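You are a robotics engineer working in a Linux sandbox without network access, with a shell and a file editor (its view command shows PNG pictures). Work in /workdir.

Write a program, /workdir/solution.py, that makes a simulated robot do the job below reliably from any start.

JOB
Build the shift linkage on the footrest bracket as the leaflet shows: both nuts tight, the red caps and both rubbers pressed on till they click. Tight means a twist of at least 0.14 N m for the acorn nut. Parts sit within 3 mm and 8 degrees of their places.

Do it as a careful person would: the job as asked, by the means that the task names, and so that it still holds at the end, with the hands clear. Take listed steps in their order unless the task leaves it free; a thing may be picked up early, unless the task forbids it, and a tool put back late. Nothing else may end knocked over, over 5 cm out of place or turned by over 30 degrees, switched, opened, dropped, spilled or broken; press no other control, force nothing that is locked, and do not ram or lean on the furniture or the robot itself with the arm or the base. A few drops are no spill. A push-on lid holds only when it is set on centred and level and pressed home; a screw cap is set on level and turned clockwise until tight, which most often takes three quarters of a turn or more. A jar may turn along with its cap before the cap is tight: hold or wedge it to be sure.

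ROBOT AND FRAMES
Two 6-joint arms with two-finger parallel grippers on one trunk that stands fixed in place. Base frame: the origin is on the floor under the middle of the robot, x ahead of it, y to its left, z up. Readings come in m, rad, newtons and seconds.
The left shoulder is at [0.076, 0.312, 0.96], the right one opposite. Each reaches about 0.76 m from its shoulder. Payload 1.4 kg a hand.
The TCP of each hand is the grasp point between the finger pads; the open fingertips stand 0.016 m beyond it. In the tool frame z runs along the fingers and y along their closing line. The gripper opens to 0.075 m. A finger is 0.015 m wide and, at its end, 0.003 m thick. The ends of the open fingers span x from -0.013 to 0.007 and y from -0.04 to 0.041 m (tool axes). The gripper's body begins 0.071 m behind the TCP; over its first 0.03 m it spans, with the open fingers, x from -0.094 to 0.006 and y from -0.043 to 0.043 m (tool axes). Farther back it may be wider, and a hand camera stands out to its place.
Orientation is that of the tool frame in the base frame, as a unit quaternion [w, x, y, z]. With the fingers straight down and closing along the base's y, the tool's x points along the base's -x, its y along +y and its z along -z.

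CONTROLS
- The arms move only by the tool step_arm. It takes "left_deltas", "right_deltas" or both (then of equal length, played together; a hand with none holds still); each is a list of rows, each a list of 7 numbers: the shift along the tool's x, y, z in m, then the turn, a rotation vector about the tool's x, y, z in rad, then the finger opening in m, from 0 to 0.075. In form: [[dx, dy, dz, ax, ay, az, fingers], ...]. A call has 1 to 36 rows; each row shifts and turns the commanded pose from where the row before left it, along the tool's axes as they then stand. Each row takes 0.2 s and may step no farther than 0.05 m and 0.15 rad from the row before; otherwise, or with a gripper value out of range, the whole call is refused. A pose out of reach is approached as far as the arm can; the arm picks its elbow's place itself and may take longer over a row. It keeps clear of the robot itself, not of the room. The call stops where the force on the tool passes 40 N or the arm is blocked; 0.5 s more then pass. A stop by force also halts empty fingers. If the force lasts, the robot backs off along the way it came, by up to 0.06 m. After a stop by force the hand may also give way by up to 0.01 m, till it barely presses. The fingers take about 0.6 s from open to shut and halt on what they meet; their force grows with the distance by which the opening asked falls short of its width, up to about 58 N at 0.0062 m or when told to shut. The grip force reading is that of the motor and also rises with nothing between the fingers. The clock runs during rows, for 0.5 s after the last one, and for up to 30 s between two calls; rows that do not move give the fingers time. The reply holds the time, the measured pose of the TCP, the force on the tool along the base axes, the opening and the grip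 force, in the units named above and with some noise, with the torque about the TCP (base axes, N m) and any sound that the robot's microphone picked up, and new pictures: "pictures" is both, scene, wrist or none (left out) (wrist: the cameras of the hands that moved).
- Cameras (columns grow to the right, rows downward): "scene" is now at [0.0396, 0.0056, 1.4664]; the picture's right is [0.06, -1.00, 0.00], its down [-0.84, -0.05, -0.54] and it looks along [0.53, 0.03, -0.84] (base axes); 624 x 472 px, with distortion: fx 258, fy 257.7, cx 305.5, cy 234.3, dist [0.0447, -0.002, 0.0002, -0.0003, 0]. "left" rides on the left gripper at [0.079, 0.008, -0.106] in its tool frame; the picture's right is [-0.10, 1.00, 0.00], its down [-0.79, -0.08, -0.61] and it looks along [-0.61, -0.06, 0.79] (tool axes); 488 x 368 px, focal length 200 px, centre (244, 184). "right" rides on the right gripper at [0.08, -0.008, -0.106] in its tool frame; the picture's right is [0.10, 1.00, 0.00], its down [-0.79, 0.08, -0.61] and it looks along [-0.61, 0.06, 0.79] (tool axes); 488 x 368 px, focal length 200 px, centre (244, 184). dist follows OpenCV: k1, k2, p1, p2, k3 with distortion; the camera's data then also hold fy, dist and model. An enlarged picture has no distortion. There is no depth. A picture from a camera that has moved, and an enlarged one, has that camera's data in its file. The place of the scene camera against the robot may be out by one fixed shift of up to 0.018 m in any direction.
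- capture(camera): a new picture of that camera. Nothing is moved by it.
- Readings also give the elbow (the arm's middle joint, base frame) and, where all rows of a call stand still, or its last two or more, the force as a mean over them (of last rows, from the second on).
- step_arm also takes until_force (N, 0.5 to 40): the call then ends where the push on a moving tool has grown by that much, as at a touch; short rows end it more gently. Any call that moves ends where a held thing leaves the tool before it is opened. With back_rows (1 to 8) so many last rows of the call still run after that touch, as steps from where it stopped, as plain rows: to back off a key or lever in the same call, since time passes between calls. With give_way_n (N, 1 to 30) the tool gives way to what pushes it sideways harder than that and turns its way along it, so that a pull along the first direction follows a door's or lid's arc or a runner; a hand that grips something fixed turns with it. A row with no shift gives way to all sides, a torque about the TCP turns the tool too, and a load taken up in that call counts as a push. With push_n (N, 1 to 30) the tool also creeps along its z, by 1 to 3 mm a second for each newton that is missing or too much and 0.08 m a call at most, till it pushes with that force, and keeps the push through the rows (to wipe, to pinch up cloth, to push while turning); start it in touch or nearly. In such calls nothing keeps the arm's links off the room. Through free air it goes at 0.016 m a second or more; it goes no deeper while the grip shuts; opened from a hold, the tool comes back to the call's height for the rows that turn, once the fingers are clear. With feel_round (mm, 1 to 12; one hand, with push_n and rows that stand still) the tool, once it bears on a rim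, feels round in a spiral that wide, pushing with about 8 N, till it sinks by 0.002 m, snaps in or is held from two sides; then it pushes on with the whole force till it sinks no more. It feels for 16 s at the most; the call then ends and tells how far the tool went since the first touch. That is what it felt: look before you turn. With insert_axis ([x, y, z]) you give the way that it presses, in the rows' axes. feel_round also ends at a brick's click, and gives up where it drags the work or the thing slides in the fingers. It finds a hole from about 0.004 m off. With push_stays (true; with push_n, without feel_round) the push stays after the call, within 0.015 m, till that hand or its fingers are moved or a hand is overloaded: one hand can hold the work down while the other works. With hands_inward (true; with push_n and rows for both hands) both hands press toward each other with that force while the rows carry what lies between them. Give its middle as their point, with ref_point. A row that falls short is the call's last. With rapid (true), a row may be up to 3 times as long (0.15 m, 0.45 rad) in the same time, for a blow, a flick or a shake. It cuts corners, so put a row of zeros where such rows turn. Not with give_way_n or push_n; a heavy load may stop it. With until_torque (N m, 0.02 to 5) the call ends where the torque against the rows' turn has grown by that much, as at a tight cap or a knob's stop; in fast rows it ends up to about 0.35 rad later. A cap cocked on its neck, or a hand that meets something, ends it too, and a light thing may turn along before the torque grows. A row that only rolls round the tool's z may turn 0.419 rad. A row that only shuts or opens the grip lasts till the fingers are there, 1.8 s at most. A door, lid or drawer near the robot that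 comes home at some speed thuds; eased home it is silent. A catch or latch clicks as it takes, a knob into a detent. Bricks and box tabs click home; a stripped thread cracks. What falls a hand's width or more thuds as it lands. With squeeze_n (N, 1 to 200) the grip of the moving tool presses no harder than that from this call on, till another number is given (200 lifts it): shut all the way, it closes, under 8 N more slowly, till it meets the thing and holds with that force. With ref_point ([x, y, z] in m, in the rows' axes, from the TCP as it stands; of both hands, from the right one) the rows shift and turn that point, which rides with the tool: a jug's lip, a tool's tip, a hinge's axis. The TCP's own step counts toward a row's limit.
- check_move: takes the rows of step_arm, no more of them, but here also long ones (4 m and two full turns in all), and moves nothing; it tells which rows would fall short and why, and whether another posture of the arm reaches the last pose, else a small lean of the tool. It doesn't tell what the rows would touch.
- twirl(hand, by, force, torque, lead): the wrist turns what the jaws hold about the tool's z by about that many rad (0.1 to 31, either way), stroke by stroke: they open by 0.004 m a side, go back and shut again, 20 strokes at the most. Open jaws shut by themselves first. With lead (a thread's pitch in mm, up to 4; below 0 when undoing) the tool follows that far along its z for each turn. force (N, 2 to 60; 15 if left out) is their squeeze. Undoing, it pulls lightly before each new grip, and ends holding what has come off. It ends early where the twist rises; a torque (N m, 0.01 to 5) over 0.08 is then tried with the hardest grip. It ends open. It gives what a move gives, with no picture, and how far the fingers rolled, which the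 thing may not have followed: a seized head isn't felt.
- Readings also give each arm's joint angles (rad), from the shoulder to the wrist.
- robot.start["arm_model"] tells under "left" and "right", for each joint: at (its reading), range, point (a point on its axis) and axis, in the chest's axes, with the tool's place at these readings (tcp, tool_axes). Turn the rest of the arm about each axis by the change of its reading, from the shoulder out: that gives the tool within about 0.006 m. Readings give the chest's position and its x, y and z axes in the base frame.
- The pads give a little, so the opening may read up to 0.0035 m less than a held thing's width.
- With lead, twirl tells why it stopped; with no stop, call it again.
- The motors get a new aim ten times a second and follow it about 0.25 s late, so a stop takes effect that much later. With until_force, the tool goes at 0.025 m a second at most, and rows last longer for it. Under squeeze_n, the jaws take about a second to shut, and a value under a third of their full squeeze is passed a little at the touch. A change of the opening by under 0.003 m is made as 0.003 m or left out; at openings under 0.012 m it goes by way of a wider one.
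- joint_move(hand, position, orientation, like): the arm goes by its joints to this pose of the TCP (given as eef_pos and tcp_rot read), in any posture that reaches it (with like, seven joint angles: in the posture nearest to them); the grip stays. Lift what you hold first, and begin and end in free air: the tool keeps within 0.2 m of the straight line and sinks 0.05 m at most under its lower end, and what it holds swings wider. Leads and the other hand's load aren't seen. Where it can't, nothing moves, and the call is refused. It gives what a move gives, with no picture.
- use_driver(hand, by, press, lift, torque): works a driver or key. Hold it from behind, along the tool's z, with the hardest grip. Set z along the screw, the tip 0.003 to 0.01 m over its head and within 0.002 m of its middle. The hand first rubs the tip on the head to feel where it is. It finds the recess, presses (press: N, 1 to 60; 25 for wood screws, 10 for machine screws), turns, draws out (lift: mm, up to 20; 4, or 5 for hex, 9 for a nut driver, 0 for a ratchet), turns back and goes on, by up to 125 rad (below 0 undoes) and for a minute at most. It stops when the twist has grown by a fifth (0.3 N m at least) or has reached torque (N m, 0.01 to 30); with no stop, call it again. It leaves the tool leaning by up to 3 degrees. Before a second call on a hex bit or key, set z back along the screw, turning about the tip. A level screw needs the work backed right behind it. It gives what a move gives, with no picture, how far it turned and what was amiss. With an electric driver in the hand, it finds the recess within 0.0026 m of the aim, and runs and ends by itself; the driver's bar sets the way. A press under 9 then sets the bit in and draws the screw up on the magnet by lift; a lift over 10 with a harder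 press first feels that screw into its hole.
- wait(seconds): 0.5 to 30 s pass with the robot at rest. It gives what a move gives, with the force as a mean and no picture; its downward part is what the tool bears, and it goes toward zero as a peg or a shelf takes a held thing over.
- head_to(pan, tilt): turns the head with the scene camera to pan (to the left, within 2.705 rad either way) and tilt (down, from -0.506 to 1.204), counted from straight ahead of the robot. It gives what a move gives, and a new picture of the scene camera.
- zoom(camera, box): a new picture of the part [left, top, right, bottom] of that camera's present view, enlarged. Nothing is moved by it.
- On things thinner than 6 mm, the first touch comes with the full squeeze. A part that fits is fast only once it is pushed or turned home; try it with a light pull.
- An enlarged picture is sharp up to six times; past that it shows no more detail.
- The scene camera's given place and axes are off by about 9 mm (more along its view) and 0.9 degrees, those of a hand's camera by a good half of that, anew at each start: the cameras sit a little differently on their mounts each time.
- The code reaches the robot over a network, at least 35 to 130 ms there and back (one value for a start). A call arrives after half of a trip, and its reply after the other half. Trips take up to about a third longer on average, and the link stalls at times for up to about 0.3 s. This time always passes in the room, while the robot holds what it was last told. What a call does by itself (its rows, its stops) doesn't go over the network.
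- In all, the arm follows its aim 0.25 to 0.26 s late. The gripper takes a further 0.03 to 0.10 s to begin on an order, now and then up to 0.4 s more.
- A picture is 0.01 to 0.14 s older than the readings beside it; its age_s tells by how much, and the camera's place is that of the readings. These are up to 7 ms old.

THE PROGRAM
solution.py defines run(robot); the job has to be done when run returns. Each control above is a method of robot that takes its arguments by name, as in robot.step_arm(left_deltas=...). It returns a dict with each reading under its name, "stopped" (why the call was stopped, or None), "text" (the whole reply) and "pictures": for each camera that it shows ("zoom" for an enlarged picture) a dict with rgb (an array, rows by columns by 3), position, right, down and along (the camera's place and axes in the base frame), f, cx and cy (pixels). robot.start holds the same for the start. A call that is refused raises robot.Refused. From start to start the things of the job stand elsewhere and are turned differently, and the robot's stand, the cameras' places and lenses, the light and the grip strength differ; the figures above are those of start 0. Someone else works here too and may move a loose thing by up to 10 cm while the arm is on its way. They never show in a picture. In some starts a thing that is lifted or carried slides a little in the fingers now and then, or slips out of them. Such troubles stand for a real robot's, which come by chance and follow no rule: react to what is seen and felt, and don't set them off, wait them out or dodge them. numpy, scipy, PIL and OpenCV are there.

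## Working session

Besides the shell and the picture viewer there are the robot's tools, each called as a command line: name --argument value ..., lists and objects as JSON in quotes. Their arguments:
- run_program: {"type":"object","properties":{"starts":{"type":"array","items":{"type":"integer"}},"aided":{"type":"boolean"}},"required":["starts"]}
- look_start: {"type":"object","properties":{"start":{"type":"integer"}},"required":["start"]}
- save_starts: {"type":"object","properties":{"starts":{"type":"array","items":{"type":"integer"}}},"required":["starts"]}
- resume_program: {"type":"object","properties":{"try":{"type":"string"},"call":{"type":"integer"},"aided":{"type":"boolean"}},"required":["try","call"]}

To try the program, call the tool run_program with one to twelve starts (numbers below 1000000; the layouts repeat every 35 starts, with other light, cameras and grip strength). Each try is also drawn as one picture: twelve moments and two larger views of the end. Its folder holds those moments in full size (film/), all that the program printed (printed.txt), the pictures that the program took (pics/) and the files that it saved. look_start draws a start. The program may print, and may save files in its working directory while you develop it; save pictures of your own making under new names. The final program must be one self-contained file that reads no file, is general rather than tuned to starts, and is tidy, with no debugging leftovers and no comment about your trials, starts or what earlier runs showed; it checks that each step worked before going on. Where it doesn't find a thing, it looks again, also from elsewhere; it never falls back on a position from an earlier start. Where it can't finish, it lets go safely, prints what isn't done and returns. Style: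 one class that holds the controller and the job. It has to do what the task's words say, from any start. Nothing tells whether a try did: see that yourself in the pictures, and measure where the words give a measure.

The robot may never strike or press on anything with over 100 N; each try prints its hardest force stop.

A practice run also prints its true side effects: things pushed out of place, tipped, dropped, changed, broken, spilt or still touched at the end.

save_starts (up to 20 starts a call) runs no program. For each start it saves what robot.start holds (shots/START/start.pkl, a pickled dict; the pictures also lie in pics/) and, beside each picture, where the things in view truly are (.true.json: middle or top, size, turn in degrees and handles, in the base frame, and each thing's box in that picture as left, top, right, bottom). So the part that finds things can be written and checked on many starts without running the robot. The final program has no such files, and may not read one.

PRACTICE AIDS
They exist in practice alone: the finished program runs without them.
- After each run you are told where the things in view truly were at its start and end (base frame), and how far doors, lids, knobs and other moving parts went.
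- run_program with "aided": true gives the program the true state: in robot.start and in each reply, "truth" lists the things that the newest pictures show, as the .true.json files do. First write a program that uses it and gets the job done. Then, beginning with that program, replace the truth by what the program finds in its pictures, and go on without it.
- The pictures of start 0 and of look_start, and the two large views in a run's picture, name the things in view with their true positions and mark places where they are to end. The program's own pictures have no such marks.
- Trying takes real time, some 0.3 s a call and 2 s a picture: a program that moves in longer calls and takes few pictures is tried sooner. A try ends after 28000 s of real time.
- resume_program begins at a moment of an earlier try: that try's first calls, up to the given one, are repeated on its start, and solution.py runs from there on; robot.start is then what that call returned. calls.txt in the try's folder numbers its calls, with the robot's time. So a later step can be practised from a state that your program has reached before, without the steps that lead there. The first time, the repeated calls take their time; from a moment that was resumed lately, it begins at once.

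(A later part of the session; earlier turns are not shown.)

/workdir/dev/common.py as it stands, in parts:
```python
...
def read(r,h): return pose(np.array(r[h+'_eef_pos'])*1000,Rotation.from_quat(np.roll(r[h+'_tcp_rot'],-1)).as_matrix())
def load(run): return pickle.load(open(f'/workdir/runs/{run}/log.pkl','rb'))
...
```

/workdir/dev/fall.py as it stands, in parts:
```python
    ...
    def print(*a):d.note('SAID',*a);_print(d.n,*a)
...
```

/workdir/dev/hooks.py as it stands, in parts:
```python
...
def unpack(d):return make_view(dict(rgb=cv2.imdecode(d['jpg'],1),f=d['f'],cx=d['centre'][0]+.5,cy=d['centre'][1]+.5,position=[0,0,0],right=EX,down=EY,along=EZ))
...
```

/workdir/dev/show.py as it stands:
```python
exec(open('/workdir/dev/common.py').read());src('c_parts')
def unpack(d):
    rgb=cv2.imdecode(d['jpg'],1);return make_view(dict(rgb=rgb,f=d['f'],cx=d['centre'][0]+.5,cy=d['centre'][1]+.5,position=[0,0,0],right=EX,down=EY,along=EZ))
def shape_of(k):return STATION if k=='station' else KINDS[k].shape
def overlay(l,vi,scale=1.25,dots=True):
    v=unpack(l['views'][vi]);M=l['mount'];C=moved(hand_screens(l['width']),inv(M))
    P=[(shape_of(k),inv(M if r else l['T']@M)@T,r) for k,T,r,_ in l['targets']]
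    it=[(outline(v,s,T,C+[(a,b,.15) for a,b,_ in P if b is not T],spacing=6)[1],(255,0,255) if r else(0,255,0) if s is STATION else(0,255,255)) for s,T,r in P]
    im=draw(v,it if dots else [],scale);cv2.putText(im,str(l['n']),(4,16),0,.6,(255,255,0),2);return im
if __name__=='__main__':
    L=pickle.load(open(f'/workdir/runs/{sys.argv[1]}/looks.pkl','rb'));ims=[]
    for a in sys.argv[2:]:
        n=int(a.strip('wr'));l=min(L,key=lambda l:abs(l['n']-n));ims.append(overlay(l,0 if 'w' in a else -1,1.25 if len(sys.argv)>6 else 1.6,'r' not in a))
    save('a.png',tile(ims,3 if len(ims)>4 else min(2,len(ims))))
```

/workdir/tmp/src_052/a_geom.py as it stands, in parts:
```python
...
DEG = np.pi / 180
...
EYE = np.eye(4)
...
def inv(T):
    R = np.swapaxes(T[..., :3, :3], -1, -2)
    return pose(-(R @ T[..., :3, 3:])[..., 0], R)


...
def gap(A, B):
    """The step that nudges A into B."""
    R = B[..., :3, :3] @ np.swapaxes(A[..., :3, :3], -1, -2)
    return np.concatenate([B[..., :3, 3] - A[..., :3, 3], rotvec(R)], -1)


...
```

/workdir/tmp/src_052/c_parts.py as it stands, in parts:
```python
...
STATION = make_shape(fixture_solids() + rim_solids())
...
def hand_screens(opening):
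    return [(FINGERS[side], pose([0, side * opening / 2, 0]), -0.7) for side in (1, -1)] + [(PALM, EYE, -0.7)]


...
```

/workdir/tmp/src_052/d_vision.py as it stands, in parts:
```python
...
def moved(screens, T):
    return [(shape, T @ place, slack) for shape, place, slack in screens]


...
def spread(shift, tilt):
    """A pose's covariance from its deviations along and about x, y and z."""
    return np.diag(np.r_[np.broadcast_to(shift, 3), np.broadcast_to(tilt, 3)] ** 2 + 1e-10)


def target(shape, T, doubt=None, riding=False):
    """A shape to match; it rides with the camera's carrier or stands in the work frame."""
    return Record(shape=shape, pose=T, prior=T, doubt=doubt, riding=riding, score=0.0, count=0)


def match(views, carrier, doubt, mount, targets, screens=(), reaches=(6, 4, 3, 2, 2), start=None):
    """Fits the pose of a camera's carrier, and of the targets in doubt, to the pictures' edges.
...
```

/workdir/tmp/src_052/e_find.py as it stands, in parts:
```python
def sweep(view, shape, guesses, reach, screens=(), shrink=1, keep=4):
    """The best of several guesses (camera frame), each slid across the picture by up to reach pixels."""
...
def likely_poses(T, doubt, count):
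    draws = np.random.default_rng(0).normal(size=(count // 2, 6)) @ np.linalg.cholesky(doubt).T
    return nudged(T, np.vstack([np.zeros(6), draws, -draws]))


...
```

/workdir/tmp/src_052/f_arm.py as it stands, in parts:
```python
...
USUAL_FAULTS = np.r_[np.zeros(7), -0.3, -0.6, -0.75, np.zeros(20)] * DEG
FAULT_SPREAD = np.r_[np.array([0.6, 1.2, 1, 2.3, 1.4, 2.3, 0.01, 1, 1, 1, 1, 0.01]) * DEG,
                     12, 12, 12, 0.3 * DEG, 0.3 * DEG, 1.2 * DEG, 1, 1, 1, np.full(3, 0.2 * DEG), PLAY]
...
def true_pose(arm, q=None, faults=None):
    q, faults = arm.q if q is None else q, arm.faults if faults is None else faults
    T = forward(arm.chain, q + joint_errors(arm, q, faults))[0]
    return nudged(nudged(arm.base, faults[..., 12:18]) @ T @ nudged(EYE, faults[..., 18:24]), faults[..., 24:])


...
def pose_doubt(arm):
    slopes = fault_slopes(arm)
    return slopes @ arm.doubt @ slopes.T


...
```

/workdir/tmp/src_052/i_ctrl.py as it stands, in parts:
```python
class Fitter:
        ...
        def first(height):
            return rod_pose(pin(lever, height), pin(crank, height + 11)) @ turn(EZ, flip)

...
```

View /workdir/tmp/a.png

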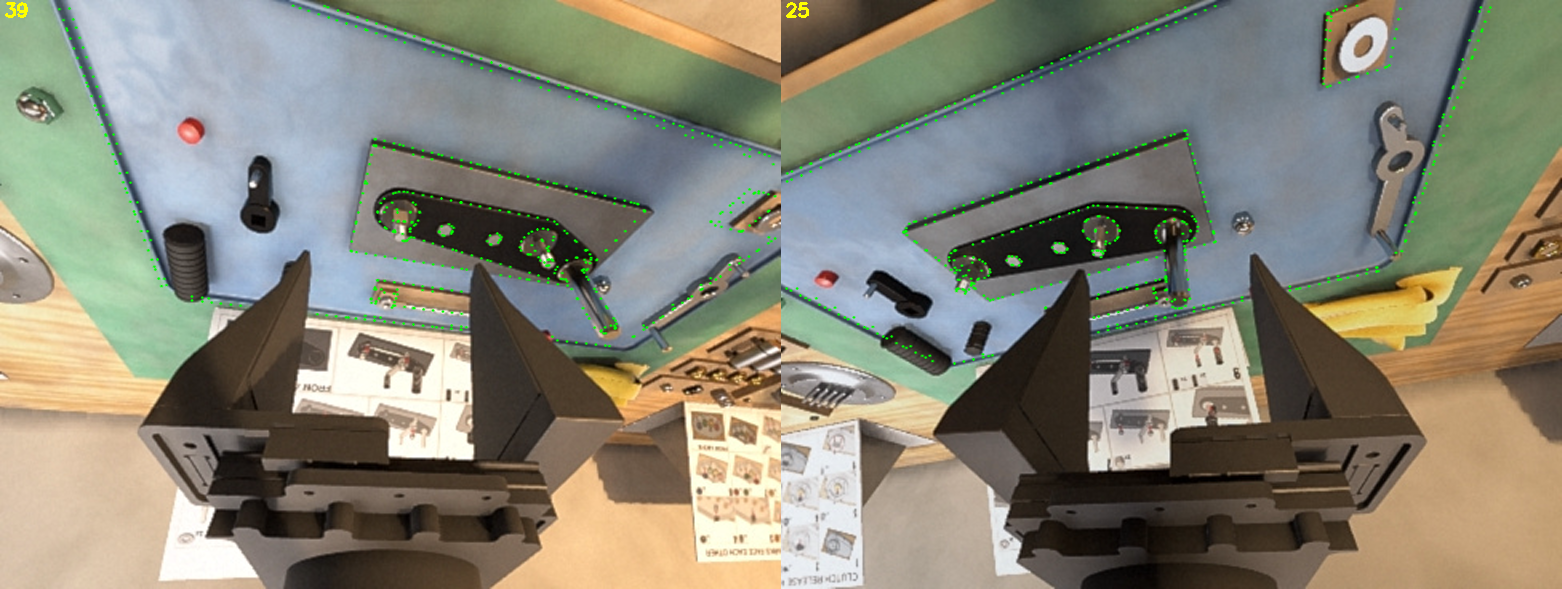

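```bash
cd /workdir; cat src/d_vision.py; sed -n '/^def find_carrier/,/^def overview/p' src/e_find.py | head -150
```

```text
# ---------------------------------------------------------------- matching shapes to pictures

def make_view(picture):
    axes = np.transpose([picture[name] for name in ("right", "down", "along")])
    rgb = np.asarray(picture["rgb"])
    return Record(rgb=rgb, f=picture["f"], centre=np.array([picture["cx"], picture["cy"]]) - 0.5,
                  size=np.array(rgb.shape[1::-1]), maps={},
                  pose=pose(np.array(picture["position"]) * 1000, Rotation.from_matrix(axes).as_matrix()),
                  tones=cv2.GaussianBlur(np.sqrt(rgb.astype(np.float32) + 8) * 16, (0, 0), 0.8))


def project(view, points):
    return points[..., :2] / np.maximum(points[..., 2:], 1e-3) * view.f + view.centre


def in_frame(view, pixels, margin=3):
    return ((pixels > margin) & (pixels < view.size - 1 - margin)).all(-1)


def moved(screens, T):
    return [(shape, T @ place, slack) for shape, place, slack in screens]


def outline(view, shape, T, screens=(), spacing=4):
    """Visible edge points of a shape at T (camera frame): indices, pixels and normals."""
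    eye = inv(T)[:3, 3]
    front, front2 = (((eye - shape.points) * n).sum(1) > 0 for n in shape.normals)
    index = np.flatnonzero(np.where(shape.smooth, front != front2, front | front2))
    points = apply(T, shape.points[index])
    pixels = project(view, points)
    normals = unit(project(view, points + 0.1 * shape.along[index] @ T[:3, :3].T) - pixels)[:, ::-1] * [1, -1]
    cells = np.c_[pixels // spacing, np.arctan2(*normals.T) % np.pi // 0.8] @ [1e6, 1e2, 1]
    keep = np.flatnonzero(in_frame(view, pixels) & (points[:, 2] > 10))
    keep = keep[~hidden(shape, eye, shape.points[index[keep]])]
    keep = keep[np.unique(cells[keep], return_index=True)[1]]
    for screen, place, slack in screens:
        back = inv(place)
        keep = keep[~hidden(screen, back[:3, 3], apply(back, points[keep]), slack)]
    return index[keep], pixels[keep], normals[keep]


def find_edges(view, pixels, normals, reach):
    """Distance along each normal to the likeliest edge, and that edge's weight."""
    steps = np.arange(-reach - 1, reach + 1.01, 0.5)
    profile = 0
    for side in (-1.5, 0, 1.5):
        spots = (pixels + side * normals[:, ::-1] * [1, -1])[:, None] + steps[:, None] * normals[:, None]
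        profile = profile + cv2.remap(view.tones, spots.astype(np.float32), None, cv2.INTER_LINEAR,
                                      borderMode=cv2.BORDER_REPLICATE)
    slope = np.linalg.norm(profile[:, 2:] - profile[:, :-2], axis=2) / 3
    a, b, c, steps = slope[:, :-2], slope[:, 1:-1], slope[:, 2:], steps[2:-2]
    merit = np.where((b >= a) & (b > c), np.sqrt(b) * np.exp(-0.5 * (steps / (0.6 * reach)) ** 2), 0)
    best = np.arange(len(pixels)), merit.argmax(1)
    weight = np.where(merit[best] > 0, np.clip((b[best] - 2.5) / 10, 0, 1), 0)
    shift = steps[best[1]] + 0.25 * (a - c)[best] / np.minimum((a - 2 * b + c)[best], -1e-6)
    return np.where(weight > 0, shift, 0), weight


def edge_maps(view, shrink):
    """How strongly each pixel shows an edge, for twelve directions."""
    if shrink not in view.maps:
        tones = cv2.resize(view.tones, None, fx=1 / shrink, fy=1 / shrink, interpolation=cv2.INTER_AREA)
        gx, gy = (cv2.Sobel(tones, cv2.CV_32F, k, 1 - k, scale=1 / 8) for k in (1, 0))
        xx, xy, yy = (gx * gx).sum(2), (gx * gy).sum(2), (gy * gy).sum(2)
        power = xx + yy + 1e-6
        strength = np.sqrt(power) / (np.sqrt(power) + 5)
        maps = []
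        for angle in np.arange(12) * np.pi / 6:
            response = strength * np.maximum(0, ((xx - yy) * np.cos(angle) + 2 * xy * np.sin(angle)) / power) ** 2
            maps.append(cv2.GaussianBlur(response, (0, 0), 1.1) - cv2.GaussianBlur(response, (0, 0), 7))
        view.maps[shrink] = np.array(maps, np.float32)
    return view.maps[shrink]


def best_shift(view, pixels, normals, reach, shrink=1):
    """The shift in pixels, up to reach, that lays an outline best on the picture, and its merit."""
    maps, r = edge_maps(view, shrink), int(reach / shrink)
    bins = np.round(np.arctan2(normals[:, 1], normals[:, 0]) / np.pi * 12).astype(int) % 12
    total = np.zeros((2 * r + 1, 2 * r + 1), np.float32)
    for (x, y), k in zip((np.round((pixels + 0.5) / shrink - 0.5).astype(int) - r).tolist(), bins):
        patch = maps[k, max(y, 0):max(y + 2 * r + 1, 0), max(x, 0):max(x + 2 * r + 1, 0)]
        top, left = max(-y, 0), max(-x, 0)
        total[top:top + patch.shape[0], left:left + patch.shape[1]] += patch
    row, column = np.unravel_index(total.argmax(), total.shape)
    return np.array([column - r, row - r]) * shrink, float(total[row, column])


def spread(shift, tilt):
    """A pose's covariance from its deviations along and about x, y and z."""
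    return np.diag(np.r_[np.broadcast_to(shift, 3), np.broadcast_to(tilt, 3)] ** 2 + 1e-10)


def target(shape, T, doubt=None, riding=False):
    """A shape to match; it rides with the camera's carrier or stands in the work frame."""
    return Record(shape=shape, pose=T, prior=T, doubt=doubt, riding=riding, score=0.0, count=0)


def match(views, carrier, doubt, mount, targets, screens=(), reaches=(6, 4, 3, 2, 2), start=None):
    """Fits the pose of a camera's carrier, and of the targets in doubt, to the pictures' edges.

    Screens ride with the carrier and only cover things. Returns the carrier's pose and the
    information that the pictures hold about it; targets get their pose and score.
    """
    T = carrier if start is None else start
    loose = [t for t in targets if t.doubt is not None]
    slots = {id(t): slice(6 * k + 6, 6 * k + 12) for k, t in enumerate(loose)}
    priors = np.zeros((6 * len(loose) + 6,) * 2)
    for k, covariance in enumerate([doubt] + [t.doubt for t in loose]):
        priors[6 * k:6 * k + 6, 6 * k:6 * k + 6] = np.linalg.inv(covariance)

    def seen_from(t):
        return inv(mount if t.riding else T @ mount)

    for reach in reaches:
        found = []
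        for t in targets:
            others = moved(screens, inv(mount))
            others += [(o.shape, seen_from(o) @ o.pose, 0.15) for o in targets if o is not t]
            for view in views:
                index, pixels, normals = outline(view, t.shape, seen_from(t) @ t.pose, others)
                if len(index):
                    shift, weight = find_edges(view, pixels, normals, reach)
                    found.append((t, view, index, pixels + shift[:, None] * normals, normals, weight))
        for _ in range(3):
            H = priors.copy()
            b = priors @ np.concatenate([gap(T, carrier)] + [gap(t.pose, t.prior) for t in loose])
            for t in targets:
                t.score = t.count = 0
            for t, view, index, edges, normals, weight in found:
                V, points = seen_from(t), apply(t.pose, t.shape.points[index])
                P = apply(V, points)
                miss = ((edges - project(view, P)) * normals).sum(1)
                scale = view.f / P[:, 2]
                slope = np.c_[normals, -(normals * P[:, :2]).sum(1) / P[:, 2]] * scale[:, None] @ V[:3, :3]
                J = np.zeros((len(index), len(b)))
                if not t.riding:
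                    J[:, :6] = -np.c_[slope, np.cross(points - T[:3, 3], slope)]
                if t.doubt is not None:
                    J[:, slots[id(t)]] = np.c_[slope, np.cross(points - t.pose[:3, 3], slope)]
                trust = weight / (1 + (miss / (0.3 * reach)) ** 2) ** 2 / (0.4 + 0.04 * scale ** 2)
                H += J.T @ (J * trust[:, None])
                b += J.T @ (trust * miss)
                t.score += (weight * (abs(miss) < 0.8 + 0.1 * scale)).sum()
                t.count += len(index)
            step = np.linalg.solve(H, b)
            T = nudged(T, step[:6])
            for t in loose:
                t.pose = nudged(t.pose, step[slots[id(t)]])
    for t in targets:
        t.score /= max(t.count, 1)
    return T, np.linalg.inv(np.linalg.inv(H)[:6, :6]) - priors[:6, :6]


def find_carrier(views, carrier, doubt, mount, targets, screens, guesses, reach, shrink=1):
    """Like match, from a rough start: the first target, the station, is swept for in the first view."""
    best = (-1, carrier)
    swept = sweep(views[0], targets[0].shape, guesses, reach, moved(screens, inv(mount)), shrink)
    for T in [inv(carrier @ mount), *swept]:
        T, _ = match(views[:1], carrier, doubt, mount, targets[:1], screens, (7, 5, 3, 2), inv(mount @ T))
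        best = max(best, (targets[0].score, T), key=lambda item: item[0])
    return match(views, carrier, doubt, mount, targets, screens, (5, 3, 2, 2), best[1])


def find_tool(view, T, doubt, mount, targets, screens):
    """The tool's pose from one wide view; the more it is in doubt, the more guesses are tried."""
    blur = np.sqrt(np.trace(doubt[:3, :3]) + 150 ** 2 * np.trace(doubt[3:, 3:]))
    if blur < 2:
        return match([view], T, doubt, mount, targets, screens, (6, 4, 3))[0]
    guesses = inv(likely_poses(T, 2 * doubt, int(min(5 * blur, 50))) @ mount)
    return find_carrier([view], T, 4 * doubt, mount, targets, screens, guesses, min(4 + 3 * blur, 35))[0]


def refit(views, carrier, mount, lost, targets, screens, doubt):
    """Looks for one of the targets afresh, from many guesses; the carrier's pose is taken as known."""
    screens = screens + [(t.shape, t.pose if t.riding else inv(carrier) @ t.pose, 0.15)
                         for t in targets if t is not lost]
    tries = [target(lost.shape, lost.pose, doubt, lost.riding) for _ in range(21)]
    for attempt, guess in zip(tries, likely_poses(lost.pose, doubt, 20)):
        attempt.pose = guess
        match(views, carrier, spread(0, 0), mount, [attempt], screens, (6, 4, 2))
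    best = max(tries, key=lambda t: t.score * t.count / (t.count + 40) * (1.1 if t is tries[0] else 1))
    lost.pose = lost.prior = best.pose


def slide_doubt(part):
    """How a held part may have moved in the fingers; one that is held by its hub may also have spun."""
    spin = 0.08 * np.r_[0, 0, 0, part.pose[:3, 2]] * (KINDS[part.kind].symmetry == 1)
    return SLIDE_DOUBT + np.outer(spin, spin)


def hinge_doubt(part):
    """How the held rod may have tipped between the pads when an eye bears on something."""
    tip = 0.08 * np.r_[np.cross(EY, part.pose[:3, 3] - 10 * EZ), EY]
    return spread(0.1, 0.001) + np.outer(tip, tip)


def along_sight(part, fitted, eye, down):
    """A held part's fitted pose, slid along the line of sight toward where it was gripped.

    Its size in a picture tells its distance poorly, and if it has slid in the fingers, then downward.
    """
    middle = part.shape.points.mean(0)
    spot = apply(fitted, middle)
    ray = spot - eye
    by_grip = ray @ np.linalg.inv(0.5 ** 2 * np.eye(3) + 2 ** 2 * np.outer(down, down))
    by_size = part.shape.points.var(0).sum() / 0.12 ** 2
    return pose(ray * (by_grip @ (apply(part.grip, middle) - spot)) / (by_grip @ ray + by_size)) @ fitted


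def find_mount(view, opening, nominal):
    """A hand camera's pose on its tool, from its view of the fingers at a known opening."""
    fingers = target(make_shape(finger_solids(1, opening) + finger_solids(-1, opening)), EYE)
    guesses = [inv(nominal @ pose([0, 0, depth])) for depth in (-8, -4, 0, 4, 8)]
    return find_carrier([view], nominal, spread(4, 0.006), EYE, [fingers], (), guesses, 0.11 * view.f)[0]


def plan_view(views, camera, area, scale=1.0):
    """The pictures of one camera joined into one that looks straight down on an area."""
    eye = camera[:3, 3]
    flat = pose(eye, np.diag([1.0, -1, -1]))
    size = (np.array([area[1] - area[0], area[3] - area[2]]) * scale).astype(int)
    view = Record(f=scale * eye[2], centre=np.array([eye[0] - area[0], area[3] - eye[1]]) * scale, size=size,
                  pose=flat, maps={}, tones=np.zeros((size[1], size[0], 3), np.float32))
    grid = np.dstack([*np.meshgrid(np.arange(size[0]), np.arange(size[1])), np.zeros(size[::-1])])
    rays = (grid - np.r_[view.centre, -view.f]) @ (inv(camera) @ flat)[:3, :3].T
    for source in views:
        pixels = project(source, rays).astype(np.float32)
        inside = in_frame(source, pixels) | (source is views[0])
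        view.tones[inside] = cv2.remap(source.tones, pixels, None, cv2.INTER_LINEAR,
                                       borderMode=cv2.BORDER_REPLICATE)[inside]
    return view


def silhouette(view, shape, T):
    mask = np.zeros(view.size[::-1], np.uint8)
    for s in shape.solids:
        cv2.fillConvexPoly(mask, cv2.convexHull(project(view, apply(T, s.corners)).round().astype(np.int32)), 1)
    return mask


def disc(radius):
    return cv2.getStructuringElement(cv2.MORPH_ELLIPSE, (2 * radius + 1,) * 2)


def grown(image, radius):
    return cv2.dilate(image, disc(radius))


def rest_doubt(part, camera):
    """The doubt about a loose part. On the level, a grazing view leaves its height freer; a fallen one
    that is not yet rated may lie anyhow, and is known least along the line of sight.
    """
    sight = unit(camera[:3, 3] - middle_of(part))
    if part.way.fallen and not part.merit:
        return spread(1.5, 0.1) + np.pad(np.outer(sight, sight) * 5 ** 2, (0, 3))
    tilt = 0.015 if part.way.fallen else 0.001
    return spread((4, 4, 0.3 / max(sight[2], 0.2)), (tilt, tilt, 0.1 if part.way.turned else 0.001))


def middle_of(part):
    return apply(part.pose, part.shape.points.mean(0))


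def sweep_part(view, camera, part, screens, reach, yaws=(-0.2, -0.1, 0, 0.1, 0.2)):
    """Poses of a loose part, moved and turned about the upright to where the view shows it best."""
    middle, eye, found = middle_of(part), camera[:3, 3], []
    guesses = pose(middle) @ turn(EZ, np.array(yaws if part.way.turned else [0])) @ pose(-middle) @ part.pose
    pixels = reach * view.f / np.linalg.norm(middle - eye)
    for T in sweep(view, part.shape, inv(camera) @ guesses, pixels, screens, keep=2 + len(yaws) // 10):
        motion = camera @ T @ inv(part.pose)
        ray = apply(motion, middle) - eye
        weighted = np.linalg.solve(rest_doubt(part, camera)[:3, :3], ray)
        spot = eye + ray * (weighted @ (middle - eye)) / (weighted @ ray)
        found.append(pose(spot) @ turn(EZ, heading(motion) * part.way.turned) @ pose(-middle) @ part.pose)
    return found


def fits_of(part, guesses, views, camera, screens=(), reaches=(6, 4, 3, 2)):
    tries = [target(part.shape, guess, rest_doubt(part, camera)) for guess in guesses]
    for attempt in tries:
        match(views, camera, spread(0, 0), EYE, [attempt], screens, reaches)
    return tries


def best_of(fits):
    return max(fits, key=lambda fit: fit.score)


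def follow_part(view, camera, part, screens):
    """A loose part's fit in a hand's view; of fits that look alike, the one nearest to where it was surveyed."""
    def merit(fit):
        step = gap(part.surveyed, fit.pose)
        return fit.score - 0.012 * np.linalg.norm(step[:3]) - 0.4 * np.linalg.norm(step[3:])

    guesses = [part.surveyed, *sweep_part(view, camera, part, screens, 5 if part.score else 18)]
    return max(fits_of(part, guesses, [view], camera, screens, (4, 3, 2)), key=merit)


def log_colours(plan):
    """The plan view's log colours, counted from the grey of the bracket's plate."""
    logs = np.log(np.maximum(plan.tones ** 2 / 256 - 5, 1))
    spots = project(plan, apply(inv(plan.pose), np.linspace([-45, -120, 13], [-45, 120, 13], 60))).astype(int)
    return logs - np.median(logs[spots[:, 1], spots[:, 0]], axis=0)
```

```bash
cd /workdir; cat > tmp/q4.py <<'E'
__name__='x';exec(open('/workdir/dev/ff.py').read())
import glob
for r in sorted(glob.glob('/workdir/runs/05[02]_*')):
    L=pickle.load(open(r+'/looks.pkl','rb'))[:10];o=''
    for hand in ('left','right'):
        ls=[l for l in L if l['hand']==hand and len(l['views'])==1 and len(l['targets'])==1]
        if not ls:continue
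        o+=f' | {hand[0]}'
        l=ls[0]
        v=unpack(l['views'][0]);t=target(STATION,EYE);sc=hand_screens(l['width'])
        T,_=match([v],l['T'],spread(30,.1),l['mount'],[t],sc,(3,2,2));s0=t.score
        T2,_=match([v],l['T'],spread(30,.1),l['mount'],[t],sc,(14,11,8,6,4,3,2,2));s1=t.score
        o+=f" {l['targets'][0][3]:.2f} {s0:.2f} {s1:.2f} {(gap(l['T'],T2)/[1,1,1,DEG,DEG,DEG]).round(1)} next "+' '.join(f"{x['targets'][0][3]:.2f}" for x in ls[1:])
    print(r[-11:],o)
E
OMP_NUM_THREADS=1 python3 tmp/q4.py
```

```text
050_start12  | l 0.76 0.76 0.91 [ 1.  -1.8  3.4  0.9  0.7  0.2] next 0.95 0.71 0.84 0.84 | r 0.87 0.86 0.86 [-0.  0. -0. -0. -0.  0.] next 0.87 0.84
050_start13  | l 0.69 0.69 0.87 [ 2.   0.5 -4.6 -0.4 -0.5 -0.4] next 0.80 0.72 0.82 0.86 | r 0.52 0.52 0.86 [ -6.  -10.8   0.1   1.8  -0.5   0.3] next 0.70 0.79 0.82
050_start17  | l 0.82 0.95 0.94 [-0.   0.5 -0.1 -0.  -0.  -0.3] next 0.95 0.65 0.90 0.89 | r 0.90 0.90 0.90 [ 0. -0.  0. -0.  0.  0.] next 0.63 0.88 0.88
050_start18  | l 0.45 0.44 0.92 [  6.5  10.7 -10.8  -3.7  -0.2  -2.3] next 0.90 0.68 0.85 0.82 | r 0.72 0.82 0.82 [-0.6  1.6 -1.3 -0.4 -0.3 -0.1] next 0.79 0.79
050_start19  | l 0.50 0.55 0.87 [ 0.9  4.6 -8.7 -1.7 -1.1 -0.9] next 0.84 0.70 0.80 0.82 | r 0.50 0.51 0.64 [-1.2  2.9  0.1 -1.  -0.3 -0.8] next 0.81 0.71 0.82 0.81
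/050_start4  | l 0.76 0.76 0.76 [ 0. -0.  0.  0.  0. -0.] next 0.81 0.69 0.76 0.73 | r 0.77 0.77 0.90 [ 0.2  2.3  3.3 -0.9  0.5 -0.4] next 0.93 0.90
/050_start6  | l 0.70 0.70 0.93 [-0.5 -2.6  0.1  0.8 -0.1  0.7] next 0.92 0.71 0.85 0.88 | r 0.75 0.75 0.87 [ 1.6  0.1 -3.9  0.4 -0.5  0.5] next 0.70 0.82 0.85
/050_start8  | l 0.72 0.73 0.95 [ 0.9 -1.3 -3.   0.5 -0.4  0.3] next 0.95 0.69 0.91 0.90 | r 0.75 0.74 0.88 [ 1.4 -0.4 -4.2  0.5 -0.5  0.5] next 0.85 0.86
052_start35  | l 0.61 0.60 0.86 [ 2.1  1.9 -8.1 -1.4 -0.7 -0.5] next 0.80 0.70 0.76 0.83 | r 0.79 0.85 0.85 [-0.1  0.9 -0.1 -0.2 -0.1 -0. ] next 0.79 0.85
052_start36  | l 0.56 0.56 0.76 [ 1.6  1.  -4.4 -0.5 -0.5 -0.5] next 0.77 0.69 0.75 0.76 | r 0.84 0.84 0.84 [-0. -0.  0.  0.  0.  0.] next 0.87 0.62 0.87 0.85
052_start37  | l 0.77 0.77 0.93 [ 0.8 -2.  -2.3  0.5 -0.3  0.3] next 0.90 0.72 0.85 0.89 | r 0.42 0.41 0.41 [ 0.7 -0.3  0.6 -0.1  0.2  0.5] next 0.46 0.69
052_start38  | l 0.90 0.89 0.89 [ 0. -0.  0.  0.  0. -0.] next 0.84 0.66 0.82 0.81 | r 0.50 0.51 0.71 [-1.7 -4.7  7.7 -0.4  1.   0.3] next 0.64 0.87 0.84
052_start40  | l 0.92 0.92 0.92 [ 0.  0.  0. -0.  0.  0.] next 0.92 0.70 0.88 0.86 | r 0.81 0.80 0.81 [-0.  0. -0. -0. -0. -0.] next 0.84 0.79
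052_start42  | l 0.83 0.83 0.83 [ 0. -0.  0.  0.  0.  0.] next 0.89 0.70 0.78 0.82 | r 0.88 0.88 0.88 [-0. -0. -0.  0. -0.  0.] next 0.74 0.88 0.86
052_start44  | l 0.68 0.68 0.85 [ 0.6 -1.8  3.   0.9  0.5  0.2] next 0.88 0.59 0.80 0.73 | r 0.75 0.74 0.86 [ 1.6 -0.6 -3.9  0.5 -0.5  0.6] next 0.63 0.84 0.87
052_start45  | l 0.93 0.93 0.93 [ 0. -0.  0.  0.  0. -0.] next 0.96 0.75 0.90 0.90 | r 0.89 0.88 0.88 [ 0. -0.  0.  0.  0.  0.] next 0.87 0.87
052_start46  | l 0.80 0.80 0.79 [ 0.  0. -0. -0. -0. -0.] next 0.80 0.62 0.76 0.80 | r 0.65 0.64 0.81 [-0.4  3.   2.9 -1.   0.4 -0.5] next 0.89 0.83
052_start49  | l 0.76 0.76 0.93 [ 0.8 -2.   3.2  0.9  0.6  0.2] next 0.94 0.69 0.85 0.86 | r 0.57 0.57 0.88 [-2.  10.5 -2.4 -2.3 -1.1 -1.1] next 
```

```bash
cd /workdir; sed -n '/^def sweep(/,/^def /p;/^def likely_poses/,/^def /p' src/*.py | head -50; ls -d runs/*/ | wc -l; ls runs/*/looks.pkl | wc -l;  cat > tmp/q5.py <<'E'
__name__='x';exec(open('/workdir/dev/ff.py').read())
import glob
D=[]
for r in sorted(glob.glob('/workdir/runs/0[45]*')):
    try:L=pickle.load(open(r+'/looks.pkl','rb'))[:10];C=pickle.load(open(r+'/checks.pkl','rb'))
    except Exception as e:continue
    for i,hand in enumerate(('left','right')):
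        ls=[l for l in L if l['hand']==hand and len(l['views'])==1 and len(l['targets'])==1 and l['n']<50]
        if not ls or str(ls[0]['n']) not in C:continue
        l=ls[0];arm=C[str(l['n'])][1]['arms'][i];arm.faults=USUAL_FAULTS.copy();arm.doubt=np.diag(FAULT_SPREAD**2)
        D.append((r[-11:]+hand[0],l,true_pose(arm),pose_doubt(arm)))
print(len(D));pickle.dump(D,open('/workdir/tmp/first.pkl','wb'))
E
OMP_NUM_THREADS=1 python3 tmp/q5.py
```

```text
def sweep(view, shape, guesses, reach, screens=(), shrink=1, keep=4):
    """The best of several guesses (camera frame), each slid across the picture by up to reach pixels."""
    found = []
    for T in guesses:
        index, pixels, normals = outline(view, shape, T, screens, 3 + 2 * shrink)
        if len(index) > 10:
            shift, merit = best_shift(view, pixels, normals, reach, shrink)
            middle = apply(T, shape.points[index]).mean(0)
            shifted = middle + np.r_[shift, 0] * middle[2] / view.f
            found.append((merit / len(index) ** 0.5, pose(R=rot(np.cross(unit(middle), unit(shifted)))) @ T))
    return [T for _, T in sorted(found, key=lambda item: -item[0])[:keep]]


def likely_poses(T, doubt, count):
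def likely_poses(T, doubt, count):
    draws = np.random.default_rng(0).normal(size=(count // 2, 6)) @ np.linalg.cholesky(doubt).T
    return nudged(T, np.vstack([np.zeros(6), draws, -draws]))


def find_carrier(views, carrier, doubt, mount, targets, screens, guesses, reach, shrink=1):
116
64
68
```

```bash
cd /workdir; cat > tmp/q6.py <<'E'
__name__='x';exec(open('/workdir/dev/ff.py').read())
D=pickle.load(open('/workdir/tmp/first.pkl','rb'))[int(sys.argv[1])::2];R=[];t0=time.time()
for name,l,T0,doubt in D:
    v=unpack(l['views'][0]);sc=hand_screens(l['width']);M=l['mount'];t=target(STATION,EYE)
    def fit(start,reaches):
        T,_=match([v],T0,4*doubt,M,[t],sc,reaches,start);return t.score,T
    guesses=inv(likely_poses(T0,2*doubt,50)@M);sw=sweep(v,STATION,guesses,35,moved(sc,inv(M)),1)
    starts=[inv(M@T) for T in [inv(T0@M),*sw]];key=lambda x:x[0]
    a=[fit(s,(7,5,3,2)) for s in starts];A=max(a,key=key)
    B=max(A,fit(A[1],(14,11,8,6,4,3,2)),key=key)
    Cc=max(A,fit(A[1],(20,14,10,7,5,3,2)),key=key)
    C2=max(Cc,fit(Cc[1],(20,14,10,7,5,3,2)),key=key)
    d=[fit(s,(16,12,9,7,5,3,2)) for s in starts];Dd=max(d,key=key)
    E=max(Dd,fit(Dd[1],(16,12,9,7,5,3,2)),key=key)
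    row=[A[0],B[0],Cc[0],C2[0],Dd[0],E[0]];R.append(row)
    if min(row[1:])<max(row)-.08 or max(row)<.7:print(name,np.round(row,2))
print(np.mean(R,0).round(3),time.time()-t0)
E
for k in 0 1; do OMP_NUM_THREADS=1 python3 tmp/q6.py $k > tmp/o$k & done; wait; cat tmp/o0 tmp/o1
```

```text
047_start16l [0.43 0.61 0.54 0.78 0.77 0.77]
050_start18l [0.43 0.74 0.92 0.92 0.92 0.92]
050_start19l [0.4  0.67 0.87 0.87 0.87 0.87]
051_start11l [0.52 0.52 0.9  0.9  0.9  0.9 ]
[0.64 0.85 0.87 0.88 0.88 0.88] 86.61714291572571
047_start13r [0.67 0.67 0.85 0.85 0.85 0.85]
047_start15r [0.61 0.68 0.68 0.68 0.68 0.68]
/047_start4r [0.79 0.79 0.89 0.89 0.89 0.89]
050_start19r [0.46 0.64 0.79 0.79 0.64 0.79]
052_start37r [0.4  0.42 0.4  0.4  0.41 0.42]
052_start38r [0.52 0.71 0.9  0.9  0.71 0.9 ]
[0.67 0.83 0.84 0.85 0.84 0.85] 86.91927766799927
```

```bash
cd /workdir; grep -n "look sc" runs/052_start37/log.txt | sed -n 1,9p | cut -c1-110; python3 dev/show.py 052_start37 39w 41w 43w; python3 dev/st.py 052 | grep -A14 start37
```

```text
9:  25     look sc 0.77/890 d [8.1 5.7 -9.0 -1.2 -2.8 -2.3] aim 0.0
11:  27     look sc 0.90/848 d [1.2 -0.3 -4.8 0.7 -0.4 0.3] aim 0.0
13:  29     look sc 0.72/885 d [1.9 -0.9 -3.9 0.4 0.0 -0.0] aim 0.0
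15:  31     look sc 0.85/589 d [1.4 -3.9 1.1 0.1 -0.0 -0.1] aim 0.0
17:  33     look sc 0.89/794 d [-1.2 0.8 -1.4 -0.0 -0.1 -0.1] aim 0.0
21:  39     look sc 0.42/907 d [6.3 18.9 -4.4 -7.5 0.7 0.9] aim 0.0
23:  41     look sc 0.46/545 d [4.3 -10.7 -4.5 3.7 -3.6 1.6] aim 0.0
25:  43     look sc 0.69/887 d [-6.5 -12.5 -4.3 3.7 -0.2 2.5] aim 0.0
35:  56     look sc 0.62/454 d [1.9 -0.8 0.5 -0.3 0.4 0.3] aim 0.0 bushing 0.92 at [-55.0 351.9 -3.9] -0.0
052_start37
   53 bushin l d from  -55, 351 pick  25 place  44 taps 1 far  0.7 side -0.3 z -1.1 
  131 lever  l d from   35, 255 pick  18 place  75 taps 2 far  1.2 side  0.5 z -0.0 
  233 washer l d from  -75, 255 pick  18 place  51 taps 1 far  1.9 side -0.5 z -2.3 
  311 arm    r d from   10,-215 pick  26 place  50 taps 2 far  1.3 side  0.5 z  0.1 
  397 nut    l d from  -12, 169 pick  20 place 149 taps 1 far  0.5 side -0.3 z  0.8 
  575 nut    r d from   97,-394 pick  47 place 287 taps 2 far  6.5 side  0.5 z -4.2 
  918 rod    l d from  121, -10 pick  30 place  74 taps 2 far  0.3 side  0.5 z  1.4 
 1031 cap    l d from  164, 178 pick  21 place  42 taps 1 far  0.0 side  0.0 z  1.0 
 1103 cap    r d from   96,-316 pick   0 place   0 taps 0  shift arm's cap: the hand does not get to the cap
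 1138 cap    r d from   85,-316 pick  23 place  79 taps 2 far -2.4 side  0.7 z  3.0 
 1249 peg ru r d from  150,-215 pick   0 place   0 taps 0  peg rubber: the peg rubber is not where it was see
 1265 peg ru r d from  149,-215 pick  35 place  63 taps 1 far  0.4 side  0.6 z -0.0 
 1412 toe ru r r from   52,-202 pick   0 place   0 taps 0  
 1463 toe ru r d from  -89,-249 pick  33 place  48 taps 1 far  1.1 side  0.6 z  0.2 
```

View /workdir/tmp/a.png

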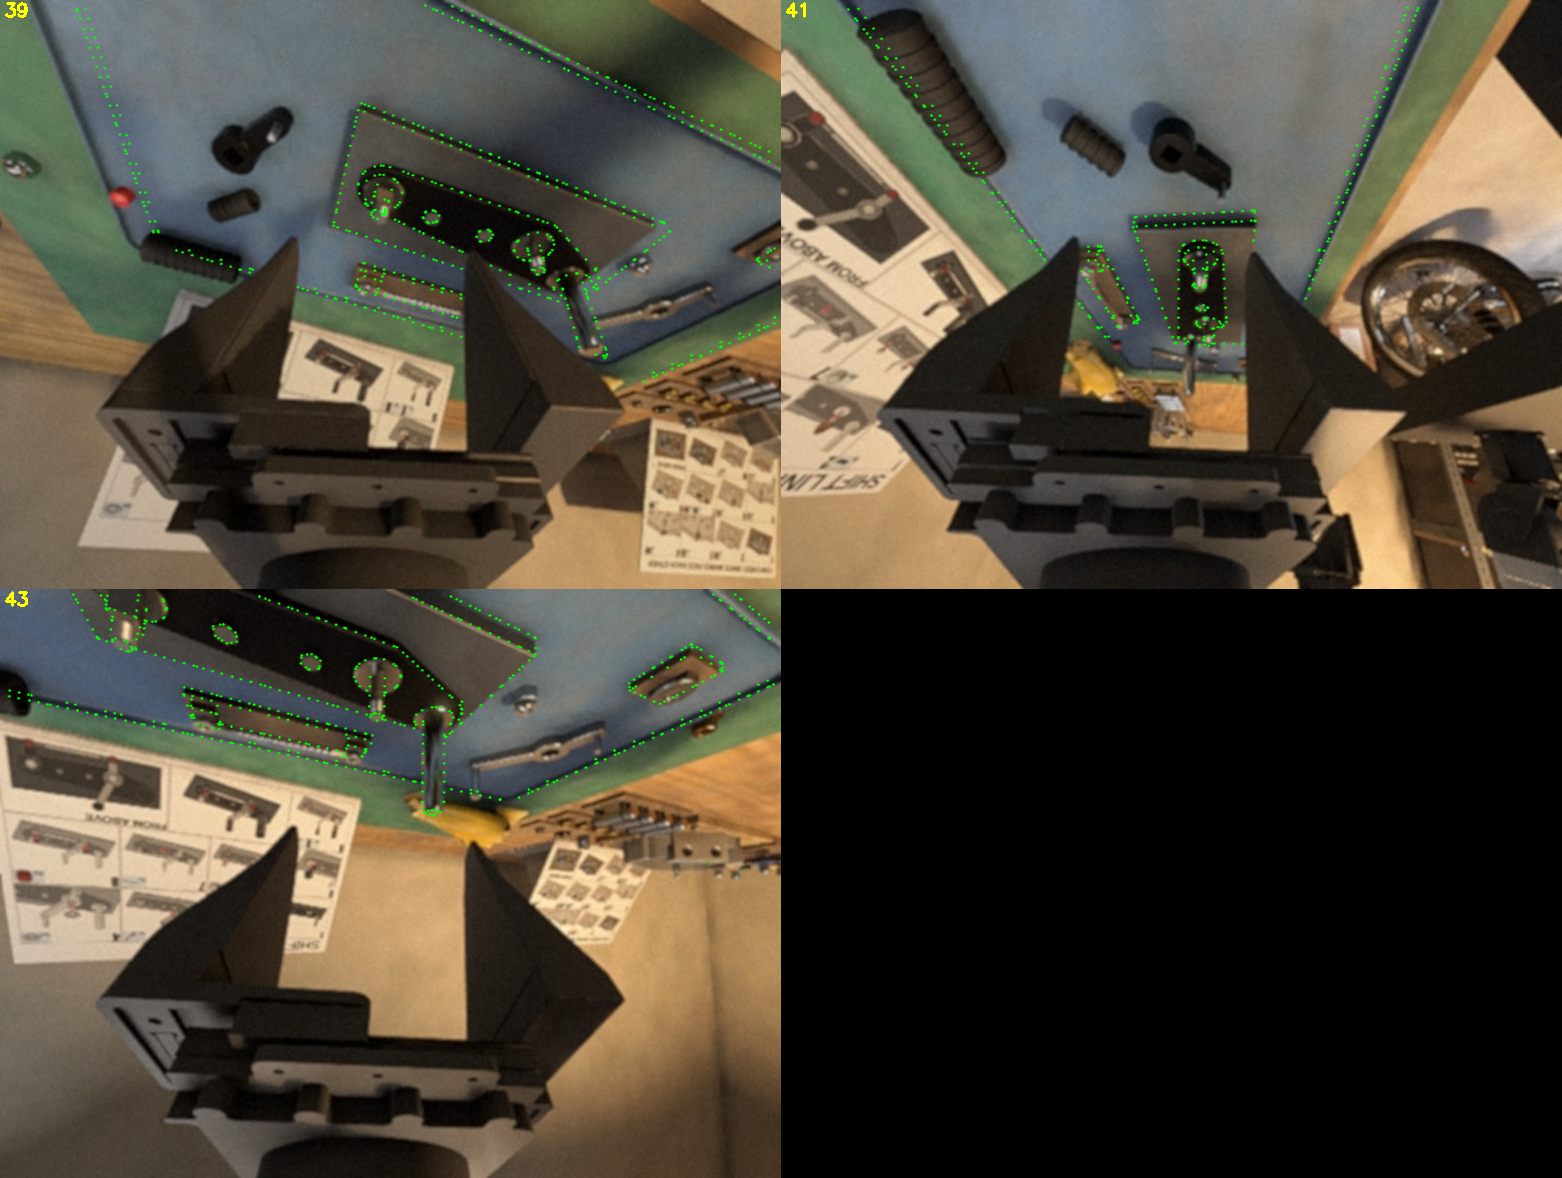

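```bash
cd /workdir; cat > tmp/q7.py <<'E'
__name__='x';exec(open('/workdir/dev/ff.py').read())
D=[d for d in pickle.load(open('/workdir/tmp/first.pkl','rb')) if d[0] in('052_start37r','047_start15r','047_start16l','050_start19r','/050_start4l','052_start36l')][int(sys.argv[1])::2]
for name,l,T0,doubt in D:
    v=unpack(l['views'][0]);sc=hand_screens(l['width']);M=l['mount'];t=target(STATION,EYE)
    def fit(start,reaches):
        T,_=match([v],T0,4*doubt,M,[t],sc,reaches,start);return t.score,T
    key=lambda x:x[0]
    print(name,np.sqrt(np.diag(doubt))/[1,1,1,DEG,DEG,DEG])
    for count,shrink,reach in((50,1,35),(50,2,50),(200,2,50),(50,3,60)):
        t0=time.time()
        guesses=inv(likely_poses(T0,2*doubt,count)@M);sw=sweep(v,STATION,guesses,reach,moved(sc,inv(M)),shrink,keep=6)
        starts=[inv(M@T) for T in [inv(T0@M),*sw]]
        d=[fit(s,(20,14,10,7,5,3,2)) for s in starts];e=[fit(s[1],(20,14,10,7,5,3,2)) for s in d];E=max(e,key=key)
        print(' ',count,shrink,np.round([x[0] for x in d],2),np.round([x[0] for x in e],2),(gap(T0,E[1])/[1,1,1,DEG,DEG,DEG]).round(1),f'{time.time()-t0:.1f}s')
E
for k in 0 1; do OMP_NUM_THREADS=1 python3 tmp/q7.py $k > tmp/o$k & done; wait; cat tmp/o0 tmp/o1
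```

```text
047_start15r [17.41 17.14 17.14  1.99  2.93  2.65]
  50 1 [0.68 0.68 0.67 0.68 0.67 0.4  0.39] [0.68 0.68 0.68 0.68 0.67 0.42 0.39] [-5.2  3.7 -0.1  1.2 -3.5  1.4] 3.1s
  50 2 [0.68 0.68 0.68 0.68 0.67 0.39 0.39] [0.68 0.67 0.67 0.67 0.68 0.39 0.38] [-5.1  3.7 -0.1  1.2 -3.5  1.4] 2.8s
  200 2 [0.68 0.68 0.68 0.68 0.56 0.68 0.68] [0.68 0.67 0.67 0.68 0.67 0.67 0.67] [-5.2  3.7 -0.2  1.2 -3.5  1.4] 5.4s
  50 3 [0.68 0.67 0.68 0.67 0.65 0.67 0.38] [0.68 0.68 0.68 0.68 0.67 0.68 0.38] [-5.2  3.7 -0.2  1.2 -3.5  1.4] 3.0s
050_start19r [17.45 17.22 17.34  2.    2.93  2.65]
  50 1 [0.49 0.79 0.68 0.63 0.3  0.53 0.36] [0.8  0.78 0.79 0.78 0.36 0.79 0.52] [  4.1   0.6 -11.7  -1.6  -0.3   4. ] 3.1s
  50 2 [0.49 0.42 0.79 0.52 0.36 0.4  0.58] [0.8  0.54 0.79 0.79 0.52 0.66 0.79] [  4.1   0.6 -11.7  -1.6  -0.3   4. ] 2.9s
  200 2 [0.49 0.79 0.79 0.78 0.78 0.42 0.79] [0.8  0.78 0.79 0.78 0.79 0.54 0.79] [  4.1   0.6 -11.7  -1.6  -0.3   4. ] 5.2s
  50 3 [0.49 0.69 0.63 0.54 0.36 0.65 0.42] [0.8  0.78 0.78 0.78 0.49 0.78 0.63] [  4.1   0.6 -11.7  -1.6  -0.3   4. ] 2.7s
052_start36l [17.83 16.38 15.8   1.84  2.95  2.65]
  50 1 [0.63 0.75 0.75 0.71 0.76 0.75 0.77] [0.75 0.76 0.75 0.76 0.76 0.75 0.76] [ 1.7 -8.9 10.  -0.7 -1.1  3.2] 2.8s
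  50 2 [0.63 0.75 0.76 0.75 0.75 0.75 0.77] [0.75 0.75 0.75 0.76 0.75 0.75 0.76] [ 1.7 -8.9 10.  -0.7 -1.1  3.2] 2.7s
  200 2 [0.63 0.76 0.75 0.75 0.76 0.75 0.76] [0.75 0.76 0.76 0.76 0.75 0.76 0.75] [ 1.7 -8.9 10.  -0.7 -1.1  3.2] 4.8s
  50 3 [0.63 0.76 0.75 0.76 0.75 0.75 0.77] [0.75 0.75 0.75 0.76 0.75 0.76 0.76] [ 1.7 -8.9 10.  -0.7 -1.1  3.2] 2.5s
047_start16l [19.16 16.52 16.54  1.54  3.15  2.65]
  50 1 [0.39 0.63 0.78 0.77 0.78 0.62 0.77] [0.44 0.77 0.77 0.77 0.77 0.77 0.77] [  8.6  14.6 -17.5   0.2  -4.    1.3] 3.0s
  50 2 [0.39 0.77 0.77 0.77 0.77 0.36 0.77] [0.44 0.77 0.77 0.77 0.77 0.77 0.77] [  8.6  14.6 -17.5   0.2  -4.    1.3] 2.7s
  200 2 [0.39 0.77 0.77 0.77 0.77 0.77 0.77] [0.44 0.77 0.77 0.77 0.77 0.77 0.77] [  8.6  14.6 -17.5   0.2  -4.    1.3] 5.2s
  50 3 [0.39 0.63 0.77 0.77 0.77 0.27 0.77] [0.44 0.77 0.77 0.77 0.77 0.34 0.77] [  8.6  14.6 -17.5   0.2  -4.    1.3] 2.8s
/050_start4l [17.99 17.38 18.25  1.68  3.17  2.65]
  50 1 [0.76 0.76 0.76 0.76 0.77 0.76 0.77] [0.77 0.76 0.77 0.76 0.77 0.77 0.76] [ 7.7  9.5  6.2 -0.8 -0.   1.4] 3.0s
  50 2 [0.76 0.77 0.76 0.76 0.76 0.77 0.77] [0.77 0.76 0.77 0.76 0.77 0.77 0.77] [ 7.8  9.5  6.2 -0.8 -0.   1.4] 2.8s
  200 2 [0.76 0.77 0.77 0.76 0.77 0.77 0.76] [0.77 0.76 0.76 0.77 0.77 0.77 0.77] [ 7.7  9.5  6.2 -0.8 -0.   1.4] 5.2s
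  50 3 [0.76 0.77 0.77 0.77 0.77 0.6  0.76] [0.77 0.77 0.77 0.77 0.77 0.77 0.77] [ 7.7  9.5  6.2 -0.8 -0.   1.4] 2.7s
052_start37r [16.16 18.15 20.57  2.58  2.62  2.64]
  50 1 [0.41 0.37 0.33 0.48 0.37 0.73 0.41] [0.67 0.36 0.41 0.73 0.57 0.73 0.43] [  7.3   2.1 -14.8  -1.8  -0.9   3.4] 2.9s
  50 2 [0.41 0.37 0.32 0.73 0.4  0.41 0.39] [0.67 0.36 0.4  0.73 0.44 0.44 0.73] [  7.3   2.1 -14.8  -1.8  -0.9   3.4] 2.7s
  200 2 [0.41 0.73 0.73 0.57 0.73 0.73 0.59] [0.67 0.73 0.73 0.73 0.73 0.73 0.73] [  7.3   2.  -14.8  -1.8  -0.9   3.4] 4.7s
  50 3 [0.41 0.36 0.4  0.32 0.73 0.44 0.73] [0.67 0.37 0.44 0.4  0.74 0.73 0.73] [  7.3   2.  -14.8  -1.8  -0.9   3.4] 2.5s
```

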